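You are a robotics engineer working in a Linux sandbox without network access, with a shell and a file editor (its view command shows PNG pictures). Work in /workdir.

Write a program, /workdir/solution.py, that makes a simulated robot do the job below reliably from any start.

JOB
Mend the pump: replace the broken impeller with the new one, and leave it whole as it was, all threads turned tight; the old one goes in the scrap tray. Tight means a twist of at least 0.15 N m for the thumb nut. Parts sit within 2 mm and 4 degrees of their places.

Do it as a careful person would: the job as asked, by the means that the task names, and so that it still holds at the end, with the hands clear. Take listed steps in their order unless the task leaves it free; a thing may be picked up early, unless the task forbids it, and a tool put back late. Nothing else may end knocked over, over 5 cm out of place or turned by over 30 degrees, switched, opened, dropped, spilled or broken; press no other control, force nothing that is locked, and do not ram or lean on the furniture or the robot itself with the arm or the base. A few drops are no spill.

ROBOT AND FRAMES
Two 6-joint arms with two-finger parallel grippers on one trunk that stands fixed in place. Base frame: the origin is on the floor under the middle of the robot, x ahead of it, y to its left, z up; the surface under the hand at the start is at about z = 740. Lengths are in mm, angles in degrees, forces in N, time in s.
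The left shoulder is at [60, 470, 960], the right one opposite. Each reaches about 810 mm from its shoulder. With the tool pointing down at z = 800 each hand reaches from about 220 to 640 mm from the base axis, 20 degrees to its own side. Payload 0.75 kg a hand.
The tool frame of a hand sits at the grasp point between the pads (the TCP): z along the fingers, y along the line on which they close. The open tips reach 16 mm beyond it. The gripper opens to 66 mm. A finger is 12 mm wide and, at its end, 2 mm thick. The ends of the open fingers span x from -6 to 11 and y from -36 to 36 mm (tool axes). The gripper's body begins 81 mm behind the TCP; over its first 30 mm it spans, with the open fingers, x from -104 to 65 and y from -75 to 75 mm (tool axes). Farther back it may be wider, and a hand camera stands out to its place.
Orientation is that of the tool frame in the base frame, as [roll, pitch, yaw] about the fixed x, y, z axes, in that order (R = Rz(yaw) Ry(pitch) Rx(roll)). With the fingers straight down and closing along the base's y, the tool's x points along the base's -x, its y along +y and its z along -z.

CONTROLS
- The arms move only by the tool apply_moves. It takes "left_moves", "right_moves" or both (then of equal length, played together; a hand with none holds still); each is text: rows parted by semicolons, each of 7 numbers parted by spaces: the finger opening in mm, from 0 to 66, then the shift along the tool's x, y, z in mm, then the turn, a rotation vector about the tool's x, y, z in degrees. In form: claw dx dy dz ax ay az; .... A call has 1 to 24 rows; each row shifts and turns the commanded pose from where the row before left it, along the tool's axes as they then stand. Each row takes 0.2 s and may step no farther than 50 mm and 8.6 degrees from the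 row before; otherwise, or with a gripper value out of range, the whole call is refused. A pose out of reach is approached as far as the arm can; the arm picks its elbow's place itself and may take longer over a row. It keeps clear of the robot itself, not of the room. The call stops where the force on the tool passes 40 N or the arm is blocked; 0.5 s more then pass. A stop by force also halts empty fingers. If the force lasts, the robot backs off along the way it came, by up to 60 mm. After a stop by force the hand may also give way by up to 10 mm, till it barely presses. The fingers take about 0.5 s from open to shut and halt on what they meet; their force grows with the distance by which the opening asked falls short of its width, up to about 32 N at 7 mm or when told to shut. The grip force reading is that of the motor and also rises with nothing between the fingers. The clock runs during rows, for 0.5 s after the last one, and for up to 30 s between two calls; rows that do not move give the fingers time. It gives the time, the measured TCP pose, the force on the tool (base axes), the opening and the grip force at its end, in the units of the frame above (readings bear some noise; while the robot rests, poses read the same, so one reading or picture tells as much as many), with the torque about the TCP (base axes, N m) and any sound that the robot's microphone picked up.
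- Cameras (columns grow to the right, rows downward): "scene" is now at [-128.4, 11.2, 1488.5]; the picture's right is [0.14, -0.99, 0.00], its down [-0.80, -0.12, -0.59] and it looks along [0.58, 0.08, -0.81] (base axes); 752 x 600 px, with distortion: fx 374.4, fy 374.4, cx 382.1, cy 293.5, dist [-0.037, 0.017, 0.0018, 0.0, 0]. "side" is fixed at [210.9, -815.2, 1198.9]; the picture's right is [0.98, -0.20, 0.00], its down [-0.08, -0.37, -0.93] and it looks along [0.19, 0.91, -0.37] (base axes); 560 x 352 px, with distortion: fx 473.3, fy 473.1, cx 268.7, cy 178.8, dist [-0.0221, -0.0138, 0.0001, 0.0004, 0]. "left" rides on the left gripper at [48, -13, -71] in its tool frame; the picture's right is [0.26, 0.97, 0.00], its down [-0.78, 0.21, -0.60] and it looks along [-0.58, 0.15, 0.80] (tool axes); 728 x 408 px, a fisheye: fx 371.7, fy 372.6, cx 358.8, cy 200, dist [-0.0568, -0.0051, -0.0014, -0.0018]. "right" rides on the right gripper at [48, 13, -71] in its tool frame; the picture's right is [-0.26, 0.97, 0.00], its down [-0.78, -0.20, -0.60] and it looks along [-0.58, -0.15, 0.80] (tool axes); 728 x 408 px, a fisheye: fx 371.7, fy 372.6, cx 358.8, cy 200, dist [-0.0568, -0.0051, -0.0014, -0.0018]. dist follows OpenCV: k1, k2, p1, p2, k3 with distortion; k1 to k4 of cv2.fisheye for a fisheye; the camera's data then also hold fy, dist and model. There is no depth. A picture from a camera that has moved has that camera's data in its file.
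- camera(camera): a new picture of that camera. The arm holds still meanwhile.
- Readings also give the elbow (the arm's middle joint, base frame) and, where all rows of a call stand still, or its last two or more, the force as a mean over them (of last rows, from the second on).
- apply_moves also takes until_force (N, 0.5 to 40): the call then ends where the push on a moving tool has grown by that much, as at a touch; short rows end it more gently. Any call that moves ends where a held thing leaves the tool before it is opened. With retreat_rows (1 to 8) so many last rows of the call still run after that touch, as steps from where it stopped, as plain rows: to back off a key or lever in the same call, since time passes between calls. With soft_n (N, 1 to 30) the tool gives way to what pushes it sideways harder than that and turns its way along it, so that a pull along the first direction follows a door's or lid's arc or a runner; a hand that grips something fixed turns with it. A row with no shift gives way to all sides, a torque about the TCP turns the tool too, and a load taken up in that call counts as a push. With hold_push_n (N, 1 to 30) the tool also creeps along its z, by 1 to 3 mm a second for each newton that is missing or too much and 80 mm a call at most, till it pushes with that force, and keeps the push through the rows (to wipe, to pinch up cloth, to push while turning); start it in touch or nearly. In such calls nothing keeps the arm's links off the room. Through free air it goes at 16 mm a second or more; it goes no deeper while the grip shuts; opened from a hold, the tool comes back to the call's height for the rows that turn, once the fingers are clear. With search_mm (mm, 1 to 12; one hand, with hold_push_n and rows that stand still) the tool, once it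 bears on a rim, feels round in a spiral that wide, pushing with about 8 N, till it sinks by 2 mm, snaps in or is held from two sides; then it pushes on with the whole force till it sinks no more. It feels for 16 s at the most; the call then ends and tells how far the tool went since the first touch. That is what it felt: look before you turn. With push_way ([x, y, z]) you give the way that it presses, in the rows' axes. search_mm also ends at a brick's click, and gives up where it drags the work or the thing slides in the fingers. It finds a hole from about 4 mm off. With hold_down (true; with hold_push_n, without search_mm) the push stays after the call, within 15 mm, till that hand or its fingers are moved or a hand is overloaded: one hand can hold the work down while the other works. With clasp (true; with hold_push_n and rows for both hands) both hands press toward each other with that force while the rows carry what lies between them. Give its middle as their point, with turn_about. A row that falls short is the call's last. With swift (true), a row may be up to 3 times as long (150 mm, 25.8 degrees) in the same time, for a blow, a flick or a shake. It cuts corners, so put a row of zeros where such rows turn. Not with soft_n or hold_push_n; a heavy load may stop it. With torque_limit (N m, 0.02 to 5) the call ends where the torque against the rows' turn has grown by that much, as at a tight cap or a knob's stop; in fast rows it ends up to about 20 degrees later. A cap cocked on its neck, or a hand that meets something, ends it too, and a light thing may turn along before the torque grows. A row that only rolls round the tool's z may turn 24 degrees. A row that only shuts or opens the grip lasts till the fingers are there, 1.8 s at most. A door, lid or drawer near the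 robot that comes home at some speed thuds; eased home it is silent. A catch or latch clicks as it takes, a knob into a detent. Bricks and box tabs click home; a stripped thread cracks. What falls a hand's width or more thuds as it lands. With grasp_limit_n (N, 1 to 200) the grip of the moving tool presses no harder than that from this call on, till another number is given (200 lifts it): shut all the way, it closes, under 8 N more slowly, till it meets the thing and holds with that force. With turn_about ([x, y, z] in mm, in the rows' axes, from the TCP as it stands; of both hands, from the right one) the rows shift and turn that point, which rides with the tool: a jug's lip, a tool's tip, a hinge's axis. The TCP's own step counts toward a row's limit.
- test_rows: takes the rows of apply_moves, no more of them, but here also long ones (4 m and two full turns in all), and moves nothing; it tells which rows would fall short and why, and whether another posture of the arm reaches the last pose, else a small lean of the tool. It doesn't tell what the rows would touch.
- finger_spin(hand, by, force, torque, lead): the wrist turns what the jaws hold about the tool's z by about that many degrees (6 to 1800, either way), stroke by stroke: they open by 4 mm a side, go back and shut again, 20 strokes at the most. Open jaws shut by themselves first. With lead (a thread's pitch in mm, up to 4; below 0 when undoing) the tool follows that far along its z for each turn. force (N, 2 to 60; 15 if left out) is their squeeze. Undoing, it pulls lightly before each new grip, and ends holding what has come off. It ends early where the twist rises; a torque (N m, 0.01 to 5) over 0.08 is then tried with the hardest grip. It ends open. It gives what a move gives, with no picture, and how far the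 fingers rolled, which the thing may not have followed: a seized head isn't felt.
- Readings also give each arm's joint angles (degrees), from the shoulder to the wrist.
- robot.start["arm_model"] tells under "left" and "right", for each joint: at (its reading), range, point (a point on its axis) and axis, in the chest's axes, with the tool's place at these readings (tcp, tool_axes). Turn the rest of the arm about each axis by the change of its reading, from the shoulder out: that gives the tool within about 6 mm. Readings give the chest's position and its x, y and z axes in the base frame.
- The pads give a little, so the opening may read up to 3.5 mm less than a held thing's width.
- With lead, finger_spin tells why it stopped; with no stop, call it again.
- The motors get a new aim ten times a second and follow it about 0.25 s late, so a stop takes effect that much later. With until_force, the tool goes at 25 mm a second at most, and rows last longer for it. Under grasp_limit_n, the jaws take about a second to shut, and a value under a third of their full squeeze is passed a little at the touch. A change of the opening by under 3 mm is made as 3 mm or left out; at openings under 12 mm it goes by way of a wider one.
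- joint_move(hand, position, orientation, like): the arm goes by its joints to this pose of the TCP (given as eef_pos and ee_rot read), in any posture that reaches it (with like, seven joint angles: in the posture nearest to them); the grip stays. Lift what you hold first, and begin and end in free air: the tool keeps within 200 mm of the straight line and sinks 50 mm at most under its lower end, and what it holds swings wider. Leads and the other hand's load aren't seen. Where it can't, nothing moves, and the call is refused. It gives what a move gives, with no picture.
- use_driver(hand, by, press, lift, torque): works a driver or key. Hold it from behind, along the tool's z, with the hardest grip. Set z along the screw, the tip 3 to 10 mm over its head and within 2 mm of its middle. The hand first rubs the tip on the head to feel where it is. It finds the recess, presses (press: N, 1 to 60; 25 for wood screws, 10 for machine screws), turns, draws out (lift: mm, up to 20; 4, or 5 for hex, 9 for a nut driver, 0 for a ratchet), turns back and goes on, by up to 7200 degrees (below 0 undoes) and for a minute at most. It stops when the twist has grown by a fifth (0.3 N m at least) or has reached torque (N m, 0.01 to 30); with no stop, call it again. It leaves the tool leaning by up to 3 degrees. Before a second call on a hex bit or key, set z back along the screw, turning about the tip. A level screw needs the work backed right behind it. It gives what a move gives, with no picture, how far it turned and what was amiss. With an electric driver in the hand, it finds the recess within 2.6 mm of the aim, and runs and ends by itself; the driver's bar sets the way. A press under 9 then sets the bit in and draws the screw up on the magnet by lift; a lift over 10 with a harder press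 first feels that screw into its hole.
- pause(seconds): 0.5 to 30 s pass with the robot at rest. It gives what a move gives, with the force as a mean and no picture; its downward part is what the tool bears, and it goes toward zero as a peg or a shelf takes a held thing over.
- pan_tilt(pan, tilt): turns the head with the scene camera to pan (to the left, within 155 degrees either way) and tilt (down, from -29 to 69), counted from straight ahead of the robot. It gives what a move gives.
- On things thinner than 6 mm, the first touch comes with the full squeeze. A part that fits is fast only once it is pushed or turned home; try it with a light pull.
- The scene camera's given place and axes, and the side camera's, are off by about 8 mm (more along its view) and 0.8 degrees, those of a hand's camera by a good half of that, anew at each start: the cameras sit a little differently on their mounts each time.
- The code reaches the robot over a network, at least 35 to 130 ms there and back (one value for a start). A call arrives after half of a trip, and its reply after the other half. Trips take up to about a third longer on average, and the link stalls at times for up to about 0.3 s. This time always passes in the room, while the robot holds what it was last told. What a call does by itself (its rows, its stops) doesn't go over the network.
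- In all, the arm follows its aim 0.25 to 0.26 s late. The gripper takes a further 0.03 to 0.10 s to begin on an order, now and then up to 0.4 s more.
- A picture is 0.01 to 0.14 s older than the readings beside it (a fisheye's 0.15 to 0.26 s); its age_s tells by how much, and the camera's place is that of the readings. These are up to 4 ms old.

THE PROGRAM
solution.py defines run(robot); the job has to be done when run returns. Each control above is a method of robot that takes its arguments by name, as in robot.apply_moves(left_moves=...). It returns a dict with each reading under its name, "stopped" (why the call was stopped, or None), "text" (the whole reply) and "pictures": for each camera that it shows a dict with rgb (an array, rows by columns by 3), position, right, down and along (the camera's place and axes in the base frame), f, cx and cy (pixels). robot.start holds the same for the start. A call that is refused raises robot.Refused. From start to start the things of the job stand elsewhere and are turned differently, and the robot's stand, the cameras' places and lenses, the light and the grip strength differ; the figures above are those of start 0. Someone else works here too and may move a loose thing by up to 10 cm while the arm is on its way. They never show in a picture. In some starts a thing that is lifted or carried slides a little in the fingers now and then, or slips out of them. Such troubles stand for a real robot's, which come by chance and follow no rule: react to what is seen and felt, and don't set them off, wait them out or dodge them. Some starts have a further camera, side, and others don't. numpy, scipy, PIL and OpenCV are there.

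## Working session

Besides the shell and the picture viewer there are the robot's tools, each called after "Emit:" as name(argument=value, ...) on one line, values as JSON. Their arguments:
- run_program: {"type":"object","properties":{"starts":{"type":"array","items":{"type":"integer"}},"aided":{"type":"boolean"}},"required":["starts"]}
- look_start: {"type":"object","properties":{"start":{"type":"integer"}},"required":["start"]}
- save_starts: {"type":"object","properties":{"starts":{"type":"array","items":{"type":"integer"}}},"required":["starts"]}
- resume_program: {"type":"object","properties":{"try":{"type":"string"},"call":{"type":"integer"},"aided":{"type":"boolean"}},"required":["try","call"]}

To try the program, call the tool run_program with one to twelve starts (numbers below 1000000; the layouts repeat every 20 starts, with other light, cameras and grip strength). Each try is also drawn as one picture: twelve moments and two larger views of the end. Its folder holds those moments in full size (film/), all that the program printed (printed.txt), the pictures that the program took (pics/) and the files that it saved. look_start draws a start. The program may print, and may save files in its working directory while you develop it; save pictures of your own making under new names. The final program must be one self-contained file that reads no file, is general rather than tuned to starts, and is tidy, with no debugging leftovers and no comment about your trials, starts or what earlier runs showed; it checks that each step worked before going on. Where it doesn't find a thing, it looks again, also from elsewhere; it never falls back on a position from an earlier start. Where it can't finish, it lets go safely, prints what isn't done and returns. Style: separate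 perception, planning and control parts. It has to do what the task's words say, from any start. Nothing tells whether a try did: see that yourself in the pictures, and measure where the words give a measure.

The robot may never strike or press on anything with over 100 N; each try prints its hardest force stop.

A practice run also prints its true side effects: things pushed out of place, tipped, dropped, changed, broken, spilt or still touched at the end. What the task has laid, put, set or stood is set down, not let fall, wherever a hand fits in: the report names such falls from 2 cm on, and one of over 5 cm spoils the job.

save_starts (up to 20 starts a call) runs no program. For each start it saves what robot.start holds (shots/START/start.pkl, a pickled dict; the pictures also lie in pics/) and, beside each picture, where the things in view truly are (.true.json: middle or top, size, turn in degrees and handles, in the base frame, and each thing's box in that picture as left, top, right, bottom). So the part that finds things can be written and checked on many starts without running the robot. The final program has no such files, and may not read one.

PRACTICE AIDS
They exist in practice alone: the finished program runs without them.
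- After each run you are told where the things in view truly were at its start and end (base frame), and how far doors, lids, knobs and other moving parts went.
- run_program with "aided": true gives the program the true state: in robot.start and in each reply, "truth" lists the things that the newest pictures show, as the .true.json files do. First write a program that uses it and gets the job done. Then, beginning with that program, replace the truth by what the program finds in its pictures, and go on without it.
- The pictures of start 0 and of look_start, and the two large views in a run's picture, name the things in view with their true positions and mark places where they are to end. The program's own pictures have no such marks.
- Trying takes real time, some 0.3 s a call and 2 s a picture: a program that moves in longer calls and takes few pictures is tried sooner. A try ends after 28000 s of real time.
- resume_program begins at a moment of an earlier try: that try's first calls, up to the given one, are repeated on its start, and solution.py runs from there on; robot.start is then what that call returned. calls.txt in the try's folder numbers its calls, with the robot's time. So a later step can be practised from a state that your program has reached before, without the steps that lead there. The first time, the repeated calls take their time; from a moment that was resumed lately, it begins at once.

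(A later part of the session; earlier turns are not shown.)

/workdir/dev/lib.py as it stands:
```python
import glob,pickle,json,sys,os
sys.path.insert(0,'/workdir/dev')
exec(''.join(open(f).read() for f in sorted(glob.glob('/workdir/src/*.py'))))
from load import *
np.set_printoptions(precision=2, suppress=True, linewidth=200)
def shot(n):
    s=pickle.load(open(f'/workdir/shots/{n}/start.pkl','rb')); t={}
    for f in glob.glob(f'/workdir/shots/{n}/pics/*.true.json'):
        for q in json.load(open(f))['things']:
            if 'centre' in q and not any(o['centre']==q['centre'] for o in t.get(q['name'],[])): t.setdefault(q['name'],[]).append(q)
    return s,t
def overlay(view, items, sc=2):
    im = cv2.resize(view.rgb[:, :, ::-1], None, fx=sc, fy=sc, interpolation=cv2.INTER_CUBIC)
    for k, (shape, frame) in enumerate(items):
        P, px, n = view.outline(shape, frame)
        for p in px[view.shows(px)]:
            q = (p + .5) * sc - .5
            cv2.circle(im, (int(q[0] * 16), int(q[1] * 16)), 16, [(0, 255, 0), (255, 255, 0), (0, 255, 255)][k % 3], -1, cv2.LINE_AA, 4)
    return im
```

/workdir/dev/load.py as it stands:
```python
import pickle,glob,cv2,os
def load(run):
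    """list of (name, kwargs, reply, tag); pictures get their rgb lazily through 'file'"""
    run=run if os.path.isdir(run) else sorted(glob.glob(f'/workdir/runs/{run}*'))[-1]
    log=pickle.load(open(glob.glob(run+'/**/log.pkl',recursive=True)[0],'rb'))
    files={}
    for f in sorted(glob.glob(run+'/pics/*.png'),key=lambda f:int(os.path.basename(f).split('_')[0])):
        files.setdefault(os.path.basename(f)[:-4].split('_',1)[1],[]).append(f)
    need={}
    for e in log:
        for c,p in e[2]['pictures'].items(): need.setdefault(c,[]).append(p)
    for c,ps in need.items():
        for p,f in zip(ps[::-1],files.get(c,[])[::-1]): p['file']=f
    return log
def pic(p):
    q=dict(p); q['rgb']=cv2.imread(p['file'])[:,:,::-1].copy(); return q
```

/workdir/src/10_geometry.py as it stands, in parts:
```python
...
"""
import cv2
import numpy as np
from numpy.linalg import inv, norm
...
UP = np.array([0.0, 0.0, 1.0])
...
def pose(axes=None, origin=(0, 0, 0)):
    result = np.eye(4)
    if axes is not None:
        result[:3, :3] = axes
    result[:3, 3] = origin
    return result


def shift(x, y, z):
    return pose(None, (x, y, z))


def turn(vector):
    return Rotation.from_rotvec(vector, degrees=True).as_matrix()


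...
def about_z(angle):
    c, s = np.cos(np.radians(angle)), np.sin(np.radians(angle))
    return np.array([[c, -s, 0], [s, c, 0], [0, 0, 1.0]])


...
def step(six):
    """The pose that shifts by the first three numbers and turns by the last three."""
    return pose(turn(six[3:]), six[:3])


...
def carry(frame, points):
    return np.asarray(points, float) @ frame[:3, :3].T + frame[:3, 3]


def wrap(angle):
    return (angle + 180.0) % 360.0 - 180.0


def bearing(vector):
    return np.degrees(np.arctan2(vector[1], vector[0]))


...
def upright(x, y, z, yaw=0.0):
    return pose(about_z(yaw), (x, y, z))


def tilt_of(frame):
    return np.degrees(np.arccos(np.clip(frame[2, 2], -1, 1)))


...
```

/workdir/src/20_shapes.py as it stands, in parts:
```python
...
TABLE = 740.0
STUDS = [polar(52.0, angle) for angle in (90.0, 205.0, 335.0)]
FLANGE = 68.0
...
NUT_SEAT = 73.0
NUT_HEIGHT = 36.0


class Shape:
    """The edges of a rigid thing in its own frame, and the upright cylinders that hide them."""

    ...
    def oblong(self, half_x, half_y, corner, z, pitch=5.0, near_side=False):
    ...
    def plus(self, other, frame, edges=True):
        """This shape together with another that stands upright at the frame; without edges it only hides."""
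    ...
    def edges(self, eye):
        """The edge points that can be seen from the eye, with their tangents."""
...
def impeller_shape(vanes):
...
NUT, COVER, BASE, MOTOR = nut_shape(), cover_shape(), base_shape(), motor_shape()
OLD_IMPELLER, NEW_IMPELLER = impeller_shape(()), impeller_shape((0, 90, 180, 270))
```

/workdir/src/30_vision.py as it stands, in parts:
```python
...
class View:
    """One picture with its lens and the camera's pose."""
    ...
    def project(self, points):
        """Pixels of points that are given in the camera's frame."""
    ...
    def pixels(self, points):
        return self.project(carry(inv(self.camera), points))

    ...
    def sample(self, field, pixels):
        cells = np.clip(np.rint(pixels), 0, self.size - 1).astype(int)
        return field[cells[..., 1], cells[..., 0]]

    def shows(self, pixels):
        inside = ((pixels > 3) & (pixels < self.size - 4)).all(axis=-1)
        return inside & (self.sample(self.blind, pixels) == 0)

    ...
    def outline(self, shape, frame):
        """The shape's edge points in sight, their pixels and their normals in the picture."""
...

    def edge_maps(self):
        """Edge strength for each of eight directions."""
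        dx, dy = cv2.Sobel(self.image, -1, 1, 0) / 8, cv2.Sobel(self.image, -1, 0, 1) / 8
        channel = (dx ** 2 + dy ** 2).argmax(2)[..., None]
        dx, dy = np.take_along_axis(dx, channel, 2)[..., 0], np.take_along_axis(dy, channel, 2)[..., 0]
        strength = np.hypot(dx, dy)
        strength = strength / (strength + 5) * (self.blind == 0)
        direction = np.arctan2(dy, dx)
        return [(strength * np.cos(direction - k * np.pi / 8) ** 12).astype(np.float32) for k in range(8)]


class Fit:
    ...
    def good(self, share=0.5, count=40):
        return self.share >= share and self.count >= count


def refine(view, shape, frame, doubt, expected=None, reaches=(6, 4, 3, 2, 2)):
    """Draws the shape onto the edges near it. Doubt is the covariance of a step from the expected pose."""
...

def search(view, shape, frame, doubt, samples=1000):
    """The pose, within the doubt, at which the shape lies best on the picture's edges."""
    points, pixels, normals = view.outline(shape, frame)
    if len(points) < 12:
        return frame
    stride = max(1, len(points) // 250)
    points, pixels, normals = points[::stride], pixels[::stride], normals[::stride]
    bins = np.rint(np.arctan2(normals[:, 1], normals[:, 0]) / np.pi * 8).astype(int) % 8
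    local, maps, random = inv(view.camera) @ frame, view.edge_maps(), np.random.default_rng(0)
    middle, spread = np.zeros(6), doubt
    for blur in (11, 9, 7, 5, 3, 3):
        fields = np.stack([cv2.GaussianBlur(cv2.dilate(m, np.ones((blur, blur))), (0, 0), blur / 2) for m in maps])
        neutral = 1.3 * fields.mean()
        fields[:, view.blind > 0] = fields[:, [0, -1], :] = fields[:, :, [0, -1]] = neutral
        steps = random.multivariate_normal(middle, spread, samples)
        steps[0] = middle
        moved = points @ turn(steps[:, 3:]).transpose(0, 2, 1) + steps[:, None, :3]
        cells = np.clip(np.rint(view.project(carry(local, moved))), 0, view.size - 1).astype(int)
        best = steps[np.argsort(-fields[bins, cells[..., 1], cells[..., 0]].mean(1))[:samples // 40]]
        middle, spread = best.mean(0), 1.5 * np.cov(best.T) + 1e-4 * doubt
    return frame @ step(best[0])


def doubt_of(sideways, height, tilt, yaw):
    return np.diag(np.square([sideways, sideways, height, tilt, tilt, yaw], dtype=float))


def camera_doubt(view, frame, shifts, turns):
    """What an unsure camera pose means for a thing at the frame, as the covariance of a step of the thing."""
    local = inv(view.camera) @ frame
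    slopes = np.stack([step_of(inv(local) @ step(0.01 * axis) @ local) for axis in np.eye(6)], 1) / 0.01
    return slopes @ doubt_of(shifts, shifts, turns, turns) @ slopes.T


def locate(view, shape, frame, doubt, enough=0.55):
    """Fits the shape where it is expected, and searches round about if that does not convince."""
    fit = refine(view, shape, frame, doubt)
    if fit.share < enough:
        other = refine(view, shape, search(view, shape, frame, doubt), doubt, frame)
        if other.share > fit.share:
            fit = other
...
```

```bash
cd /workdir
ls runs/019_start0/pics | tail -30 | grep png | tr '\n' ' '; cat > /tmp/a.py <<'EOF'
import sys; sys.path.insert(0,'/workdir/dev')
from lib import *
ims=[]
for n in (7,16,3):
    s,t=shot(n); v=View(s['pictures']['scene'])
    for name,z,r in (('scrap tray',770,130),('brown parts board',758,190)):
        q=t[name][0]; F=upright(*q['centre'][:2],z,q['yaw']); g=np.linspace(-r,r,520); X,Y=np.meshgrid(g,-g)
        px=v.pixels(carry(F,np.stack([X,Y,0*X],-1))).astype(np.float32); im=cv2.remap(v.rgb[:,:,::-1].copy(),px[...,0],px[...,1],cv2.INTER_CUBIC)
        h=np.array(q['size'][:2])/2*260/r; cv2.rectangle(im,tuple((260-h).astype(int).tolist()),tuple((260+h).astype(int).tolist()),(0,255,0),1); ims.append(im)
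cv2.imwrite('view/m.jpg',np.vstack([np.hstack(ims[0::2]),np.hstack(ims[1::2])]))
EOF
python3 /tmp/a.py
```

```text
326_right.png 328_right.png 330_right.png 333_right.png 336_right.png 340_left.png 342_left.png 344_left.png 346_left.png 348_left.png 350_left.png 352_left.png 356_left.png 358_left.png 361_left.png 
```

View /workdir/view/m.jpg

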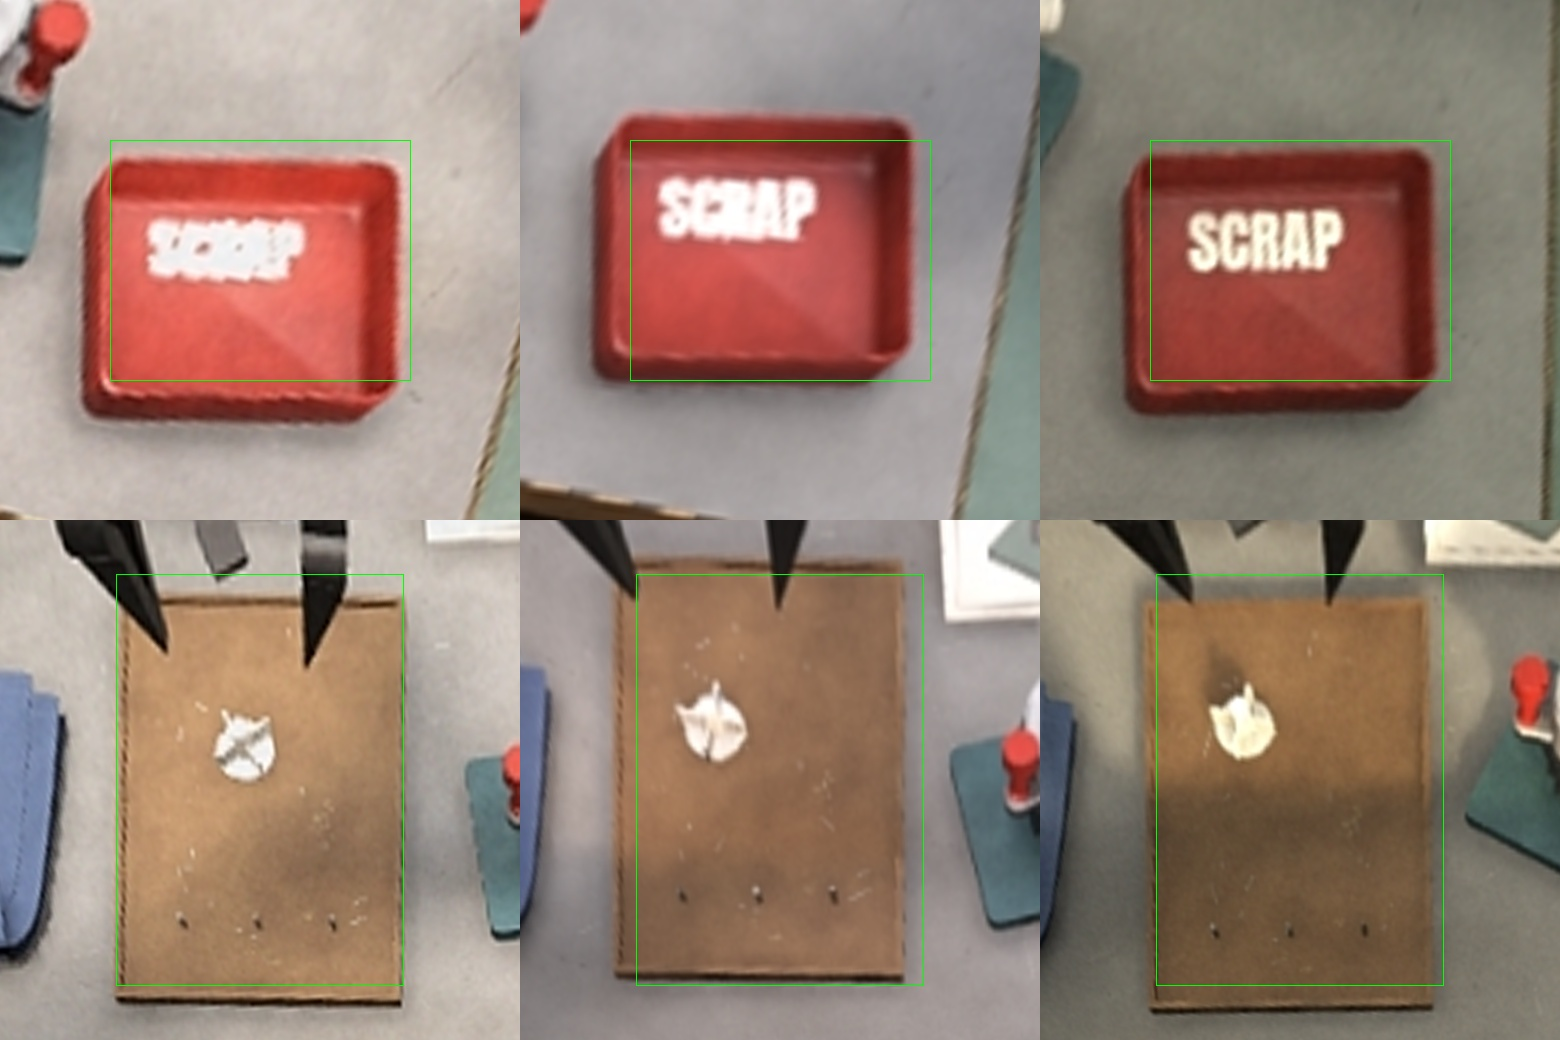

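```bash
cd /workdir && python3 - <<'EOF'
s=open('/workdir/src/20_shapes.py').read()
s=s.replace('''OLD_IMPELLER, NEW_IMPELLER = impeller_shape(()), impeller_shape((0, 90, 180, 270))
''','''OLD_IMPELLER, NEW_IMPELLER = impeller_shape(()), impeller_shape((0, 90, 180, 270))
TRAY = Shape().oblong(75, 60, 8, 30).oblong(74, 59, 8, 0, near_side=True)
BOARD = Shape().oblong(105, 150, 0, 9, pitch=8).oblong(105, 150, 0, 0, pitch=8, near_side=True)
''')
s=s.replace('''NUT_HEIGHT = 36.0
''','''NUT_HEIGHT = 36.0
BOARD_FLOOR = 6.0
BOARD_PEGS = [(x, -100.0, 0.0) for x in (-55.0, 0.0, 55.0)]
TRAY_FLOOR = 4.0
''')
open('/workdir/src/20_shapes.py','w').write(s)
s=open('/workdir/src/30_vision.py').read()
s=s.replace('''    def edge_maps(self):
        """Edge strength for each of eight directions."""
        dx, dy = cv2.Sobel(self.image, -1, 1, 0) / 8, cv2.Sobel(self.image, -1, 0, 1) / 8
        channel = (dx ** 2 + dy ** 2).argmax(2)[..., None]
        dx, dy = np.take_along_axis(dx, channel, 2)[..., 0], np.take_along_axis(dy, channel, 2)[..., 0]
        strength = np.hypot(dx, dy)
        strength = strength / (strength + 5) * (self.blind == 0)
        direction = np.arctan2(dy, dx)
        return [(strength * np.cos(direction - k * np.pi / 8) ** 12).astype(np.float32) for k in range(8)]
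''','''    def slopes(self):
        """The strength and direction of the edge at each pixel."""
        dx, dy = cv2.Sobel(self.image, -1, 1, 0) / 8, cv2.Sobel(self.image, -1, 0, 1) / 8
        channel = (dx ** 2 + dy ** 2).argmax(2)[..., None]
        dx, dy = np.take_along_axis(dx, channel, 2)[..., 0], np.take_along_axis(dy, channel, 2)[..., 0]
        return np.hypot(dx, dy), np.arctan2(dy, dx)

    def edge_fields(self, blurs):
        """For each blur, how much of an edge there is near each pixel in each of eight directions."""
        strength, direction = self.slopes()
        strength = strength / (strength + 5) * (self.blind == 0)
        maps = [(strength * np.cos(direction - k * np.pi / 8) ** 12).astype(np.float32) for k in range(8)]
        for blur in blurs:
            fields = np.stack([cv2.GaussianBlur(cv2.dilate(m, np.ones((blur, blur))), (0, 0), blur / 2) for m in maps])
            fields[:, self.blind > 0] = fields[:, [0, -1], :] = fields[:, :, [0, -1]] = 1.3 * fields.mean()
            yield fields

    def agreement(self, fields, points, normals):
        """How well each set of points (in the camera's frame) lies on edges with these normals."""
        bins = np.rint(np.arctan2(normals[:, 1], normals[:, 0]) / np.pi * 8).astype(int) % 8
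        cells = np.clip(np.rint(self.project(points)), 0, self.size - 1).astype(int)
        return fields[bins, cells[..., 1], cells[..., 0]].mean(-1)
''')
a=s.index('def search('); b=s.index('def doubt_of')
s=s[:a]+'''def search(view, shape, frame, doubt, samples=1000):
    """The pose, within the doubt, at which the shape lies best on the picture's edges."""
    points, _, normals = view.outline(shape, frame)
    if len(points) < 12:
        return frame
    stride = max(1, len(points) // 250)
    points, normals = points[::stride], normals[::stride]
    local, random = inv(view.camera) @ frame, np.random.default_rng(0)
    middle, spread = np.zeros(6), doubt
    for fields in view.edge_fields((11, 9, 7, 5, 3, 3)):
        steps = random.multivariate_normal(middle, spread, samples)
        steps[0] = middle
        moved = points @ turn(steps[:, 3:]).transpose(0, 2, 1) + steps[:, None, :3]
        best = steps[np.argsort(-view.agreement(fields, carry(local, moved), normals))[:samples // 40]]
        middle, spread = best.mean(0), 1.5 * np.cov(best.T) + 1e-4 * doubt
    return frame @ step(best[0])


def hunt(view, shape, around, radius, yaws=(0,), keep=6):
    """Fits of the shape on the level of a pose, within the radius of it and turned by one of the yaws; best first."""
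    pitch = 2.0 * norm(around[:3, 3] - view.camera[:3, 3]) / view.focal[0]
    pitch, fields = max(pitch, radius / 45), next(view.edge_fields((3 + 2 * int(radius / 45 / pitch),)))
    fields -= 0.7 * fields.mean(0)
    line = np.arange(-radius, radius + pitch / 2, pitch)
    grid = np.stack(np.meshgrid(line, line, [0.0]), -1).reshape(-1, 3)
    grid = grid[norm(grid, axis=1) <= radius]
    tiles, trials = np.rint(grid / (20 * pitch)), []
    for tile in np.unique(tiles, axis=0):
        offsets = grid[(tiles == tile).all(1)]
        middle = offsets.mean(0)
        for yaw in yaws:
            frame = shift(*middle) @ pose(about_z(yaw) @ around[:3, :3], around[:3, 3])
            points, _, normals = view.outline(shape, frame)
            stride = len(points) // 130 + 1
            moved = carry(frame, points[::stride]) + (offsets - middle)[:, None]
            scores = view.agreement(fields, carry(inv(view.camera), moved), normals[::stride])
            trials.append((scores.max(), shift(*offsets[scores.argmax()] - middle) @ frame))
    trials.sort(key=lambda trial: -trial[0])
    fits = [refine(view, shape, frame, doubt_of(2 * pitch, pitch, 0.7, 4), reaches=(4, 3, 2, 2))
            for _, frame in trials[:keep]]
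    return sorted(fits, key=lambda fit: -fit.share)


'''+s[b:]
open('/workdir/src/30_vision.py','w').write(s)
EOF
cat > src/35_scene.py <<'EOF'
# ======================================================================================================
# Perception: the table as the head's camera shows it
# ======================================================================================================

GRID = np.stack(np.meshgrid(np.arange(180.0, 801, 3), np.arange(-600.0, 601, 3), [TABLE], indexing="ij"), -1)[:, :, 0]


class Scene:
    """Finds things on the table, to within a centimetre or two. The slip corrects the camera's given place."""

    def __init__(self, picture, slip):
        self.view = View(picture)
        self.view.camera = shift(*slip) @ self.view.camera
        self.ground = self.view.pixels(GRID)
        middle = self.view.sample(self.view.image, self.ground[40:120, 100:300]).reshape(-1, 3)
        greyest = middle[np.argsort(np.ptp(middle, axis=1) / (middle.mean(1) + 1))[:len(middle) // 2]]
        cast = np.median(greyest / (greyest.mean(1)[:, None] + 1), axis=0)
        hue, saturation, value = cv2.split(cv2.cvtColor((self.view.image / cast).astype(np.float32), cv2.COLOR_RGB2HSV))
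        self.red = (np.abs(wrap(hue)) < 14) & (saturation > 0.33) & (value > 45)
        self.brown = (np.abs(hue - 30) < 14) & (saturation > 0.25) & (value > 45)

    def patches(self, colour, level, least, most):
        """The middles of the patches of a colour that lie over the table, by their area in square mm."""
        count, labels = cv2.connectedComponents(cv2.morphologyEx(colour.astype(np.uint8), cv2.MORPH_OPEN, np.ones((3, 3))))
        points = GRID + (0, 0, level)
        pixels = self.view.pixels(points)
        labels = self.view.sample(labels, pixels) * self.view.shows(pixels)
        areas = 9 * np.bincount(labels.ravel(), minlength=count)
        return [points[labels == k].mean(0) * (1, 1, 0) + TABLE * UP
                for k in np.argsort(-areas) if k and least < areas[k] < most]

    def best(self, shape, middles, radius, yaws, share):
        fits = [hunt(self.view, shape, shift(*middle), radius, yaws)[0] for middle in middles]
        fits = [fit for fit in fits if fit.good(share, 20)]
        return standing(max(fits, key=lambda fit: fit.share).frame, middles[0][2]) if fits else None

    def tray(self):
        return self.best(TRAY, self.patches(self.red, 18, 5000, 35000)[:2], 45, range(-180, 0, 5), 0.45)

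    def board(self):
        return self.best(BOARD, self.patches(self.brown, 6, 15000, 90000)[:3], 70, range(-180, 0, 3), 0.45)

    def nuts(self, level):
        return self.patches(self.red, level + 28, 150, 2200)

    def closed_pump(self, shape):
        middles = [sum(three) / 3 - sum(STUDS) / 3 for three in combinations(self.nuts(NUT_SEAT), 3)
                   if all(abs(norm(a - b) - 90) < 17 for a, b in combinations(three, 2))]
        return self.best(shape, middles[:5], 20, range(0, 360, 5), 0.4)

    def room(self):
        """For each point of the grid, how far it is to the nearest edge in the picture."""
        strength = self.view.slopes()[0] / (self.view.image.mean(2) + 20)
        busy = (self.view.sample(cv2.dilate(strength, np.ones((2, 2))), self.ground) > 0.05) | ~self.view.shows(self.ground)
        return 3 * cv2.distanceTransform(np.uint8(~busy), cv2.DIST_L2, 5)


EOF
python3 - <<'EOF'
s=open('/workdir/src/10_geometry.py').read()
s=s.replace('import cv2\n','from itertools import combinations\n\nimport cv2\n')
s=s.replace('''def tilt_of(''','''def standing(frame, z):
    """The frame set upright on the level z."""
    return upright(frame[0, 3], frame[1, 3], z, bearing(frame[:, 0]))


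def tilt_of(''')
open('/workdir/src/10_geometry.py','w').write(s)
EOF
cat > /tmp/a.py <<'EOF'
import sys,time; sys.path.insert(0,'/workdir/dev')
from lib import *
W=BASE.plus(COVER, shift(0, 0, FLANGE))
for k in range(3): W=W.plus(NUT, shift(*(STUDS[k] + (0, 0, NUT_SEAT))))
ims=[]
for n in range(20):
    s,t=shot(n); t0=time.time(); S=Scene(s['pictures']['scene'],(0,0,0))
    def err(F,name,mod=360):
        if F is None: return '   none        '
        if name not in t: return '  ? %s'%F[:2,3].round()
        q=t[name][0]; return '%4.0f %4.0f %4.0f'%(*(F[:2,3]-q['centre'][:2]),wrap((bearing(F[:,0])-q['yaw'])*360/mod)*mod/360)
    P,T,B=S.closed_pump(W),S.tray(),S.board(); I=None; sh=0
    if B is not None:
        fs=hunt(S.view,NEW_IMPELLER,shift(0,0,6)@B,170,(0,30,60)); I=fs[0].frame; sh=[round(f.share,2) for f in fs[:3]]
    print('%2d'%n,'pump',err(P,'pump motor'),'| tray',err(T,'scrap tray',180),'| board',err(B,'brown parts board'),'| imp',err(I,'new impeller',90),np.array(sh),'%.1fs'%(time.time()-t0))
    o=S.view.sample(S.view.rgb,S.ground)[...,::-1].copy(); r=S.room(); o[r==0]=(255,0,255); o[r>25,1]=255; ims.append(o[::-1,::-1])
cv2.imwrite('view/m.jpg',np.vstack([np.hstack(ims[k:k+4]) for k in range(0,20,4)]))
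EOF
python3 /tmp/a.py
```

```text
 0 pump   -9   -9   -1 | tray   -9  -13   -1 | board   -1  -12   -1 | imp   -0   -9    3 [0.83 0.76 0.73] 2.2s
 1 pump   -6   -1    0 | tray    8   15   88 | board    1   -4   -1 | imp   -2   -5    8 [0.88 0.86 0.84] 2.1s
 2 pump   -7    8    0 | tray   ? [ 653. -229.] | board    6    7   -1 | imp    5   11   15 [0.66 0.62 0.61] 3.5s
 3 pump  -14    9    1 | tray   -3    6    1 | board  -13    9    1 | imp  -14   10   14 [0.83 0.81 0.76] 2.9s
 4 pump    0    1    1 | tray    none         | board    5    0    0 | imp   10    3    3 [0.93 0.92 0.88] 2.8s
 5 pump   -1   -3   -1 | tray    5   -4    1 | board    2   -6   -0 | imp    2   -4   -4 [0.85 0.79 0.74] 2.8s
 6 pump   12   -8    0 | tray   15   -7   -1 | board   14  -10    0 | imp   19   -6   38 [0.88 0.88 0.88] 2.8s
 7 pump  -14    2   -0 | tray   -7    1   -1 | board   -8   -0   -0 | imp   -6    2   -5 [0.86 0.76 0.74] 4.0s
 8 pump   -6    0    0 | tray   -3   -1   -0 | board   -4   -2    0 | imp   -3    0    5 [0.77 0.75 0.62] 2.7s
 9 pump   -4    4   -0 | tray   -2    6   -1 | board    1    2   -0 | imp   -1    3   10 [0.88 0.8  0.76] 2.8s
10 pump   -5   -8   -1 | tray    5  -11    0 | board   -3  -10    0 | imp   -5   -9   -8 [0.88 0.8  0.79] 2.7s
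11 pump   -9    0    0 | tray   -1   -6    0 | board   -9    2   -0 | imp   -0    4   -1 [0.77 0.76 0.75] 2.6s
12 pump   11   -2    1 | tray   19   -8   -1 | board    9   -1    0 | imp   15    2   -1 [0.83 0.82 0.77] 2.0s
13 pump    8   -6    1 | tray   14   -7    1 | board    5   -9    1 | imp    4   -6   -5 [0.9  0.86 0.69] 3.5s
14 pump   -5  -15   -1 | tray    3  -17   -1 | board   -2  -17   -0 | imp   -6  -18   -7 [0.86 0.8  0.77] 2.8s
15 pump    5    1    1 | tray   18   -2    2 | board    5   -2    1 | imp    4   -1    2 [0.73 0.65 0.61] 3.8s
16 pump    6   13    0 | tray   11   10   -1 | board   10   14   -0 | imp   16   19  -17 [0.76 0.75 0.75] 4.0s
17 pump   12    8   -0 | tray   21    7   -0 | board   14    5    1 | imp   17    9  -45 [0.9  0.82 0.79] 2.5s
18 pump   -6   19   -0 | tray   -3   23    1 | board   -1   19   -0 | imp   -0   21   11 [0.84 0.79 0.74] 2.8s
19 pump    9    8    1 | tray   11    9   -0 | board   10    5    0 | imp   10    6   -5 [0.91 0.89 0.78] 1.9s
```

```bash
cd /workdir && ls -la src dev && wc -l src/*.py
```

```text
dev:
total 700
drwxr-xr-x  2 agent agent   4096 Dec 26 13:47 .
drwxr-xr-x 11 agent agent   4096 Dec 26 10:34 ..
-rw-r--r--  1 agent agent 536140 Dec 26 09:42 armdata.pkl
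-rw-r--r--  1 agent agent   1747 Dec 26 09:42 armfit.py
-rwxr-xr-x  1 agent agent    174 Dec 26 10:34 b.sh
-rw-r--r--  1 agent agent   1711 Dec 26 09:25 base0.py
-rw-r--r--  1 agent agent    198 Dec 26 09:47 build.py
-rw-r--r--  1 agent agent   2837 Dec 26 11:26 bundle.py
-rw-r--r--  1 agent agent   1336 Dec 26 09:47 dbg.py
-rw-r--r--  1 agent agent   2243 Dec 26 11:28 e1.py
-rw-r--r--  1 agent agent   1777 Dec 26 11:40 e10.py
-rw-r--r--  1 agent agent   2900 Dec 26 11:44 e11.py
-rw-r--r--  1 agent agent    821 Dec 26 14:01 e12.py
-rw-r--r--  1 agent agent   4448 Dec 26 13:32 e13.py
-rw-r--r--  1 agent agent   1990 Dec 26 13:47 e14.py
-rw-r--r--  1 agent agent   1499 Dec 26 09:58 e2.py
-rw-r--r--  1 agent agent   1615 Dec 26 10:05 e3.py
-rw-r--r--  1 agent agent    961 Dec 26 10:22 e4.py
-rw-r--r--  1 agent agent   1829 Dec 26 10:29 e5.py
-rw-r--r--  1 agent agent   2141 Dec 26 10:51 e6.py
-rw-r--r--  1 agent agent   1571 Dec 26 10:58 e7.py
-rw-r--r--  1 agent agent   3340 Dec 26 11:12 e8.py
-rw-r--r--  1 agent agent    981 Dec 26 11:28 e9.py
-rw-r--r--  1 agent agent   1841 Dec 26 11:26 f1.py
-rw-r--r--  1 agent agent   2316 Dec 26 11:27 f2.py
-rw-r--r--  1 agent agent   1364 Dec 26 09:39 fingerfit.py
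-rw-r--r--  1 agent agent   3466 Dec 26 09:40 fingerfit2.py
-rw-r--r--  1 agent agent    958 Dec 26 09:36 kin.py
-rw-r--r--  1 agent agent   1007 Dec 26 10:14 lib.py
-rw-r--r--  1 agent agent    798 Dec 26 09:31 load.py
-rw-r--r--  1 agent agent    810 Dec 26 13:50 logwrap.py
-rw-r--r--  1 agent agent   1074 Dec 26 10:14 map.py
-rw-r--r--  1 agent agent    748 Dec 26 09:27 mont.py
-rw-r--r--  1 agent agent   6773 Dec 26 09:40 mounts.pkl
-rwxr-xr-x  1 agent agent     92 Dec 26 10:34 o.sh
-rw-r--r--  1 agent agent   3667 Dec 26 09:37 pumpfit.py
-rw-r--r--  1 agent agent   1871 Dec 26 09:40 pumpfit2.py
-rw-r--r--  1 agent agent   2282 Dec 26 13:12 stage.py
-rw-r--r--  1 agent agent    757 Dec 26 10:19 t1.py
-rw-r--r--  1 agent agent    643 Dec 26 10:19 t2.py
-rw-r--r--  1 agent agent    707 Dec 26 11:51 t3.py
-rw-r--r--  1 agent agent   6260 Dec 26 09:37 vis0.py

src:
total 56
drwxr-xr-x  2 agent agent  4096 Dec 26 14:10 .
drwxr-xr-x 11 agent agent  4096 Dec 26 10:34 ..
-rw-r--r--  1 agent agent  3533 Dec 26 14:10 10_geometry.py
-rw-r--r--  1 agent agent  8558 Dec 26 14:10 20_shapes.py
-rw-r--r--  1 agent agent 12904 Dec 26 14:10 30_vision.py
-rw-r--r--  1 agent agent  3242 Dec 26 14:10 35_scene.py
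-rw-r--r--  1 agent agent  8680 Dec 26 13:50 50_arm.py
  113 src/10_geometry.py
  186 src/20_shapes.py
  238 src/30_vision.py
   57 src/35_scene.py
  188 src/50_arm.py
  782 total
```

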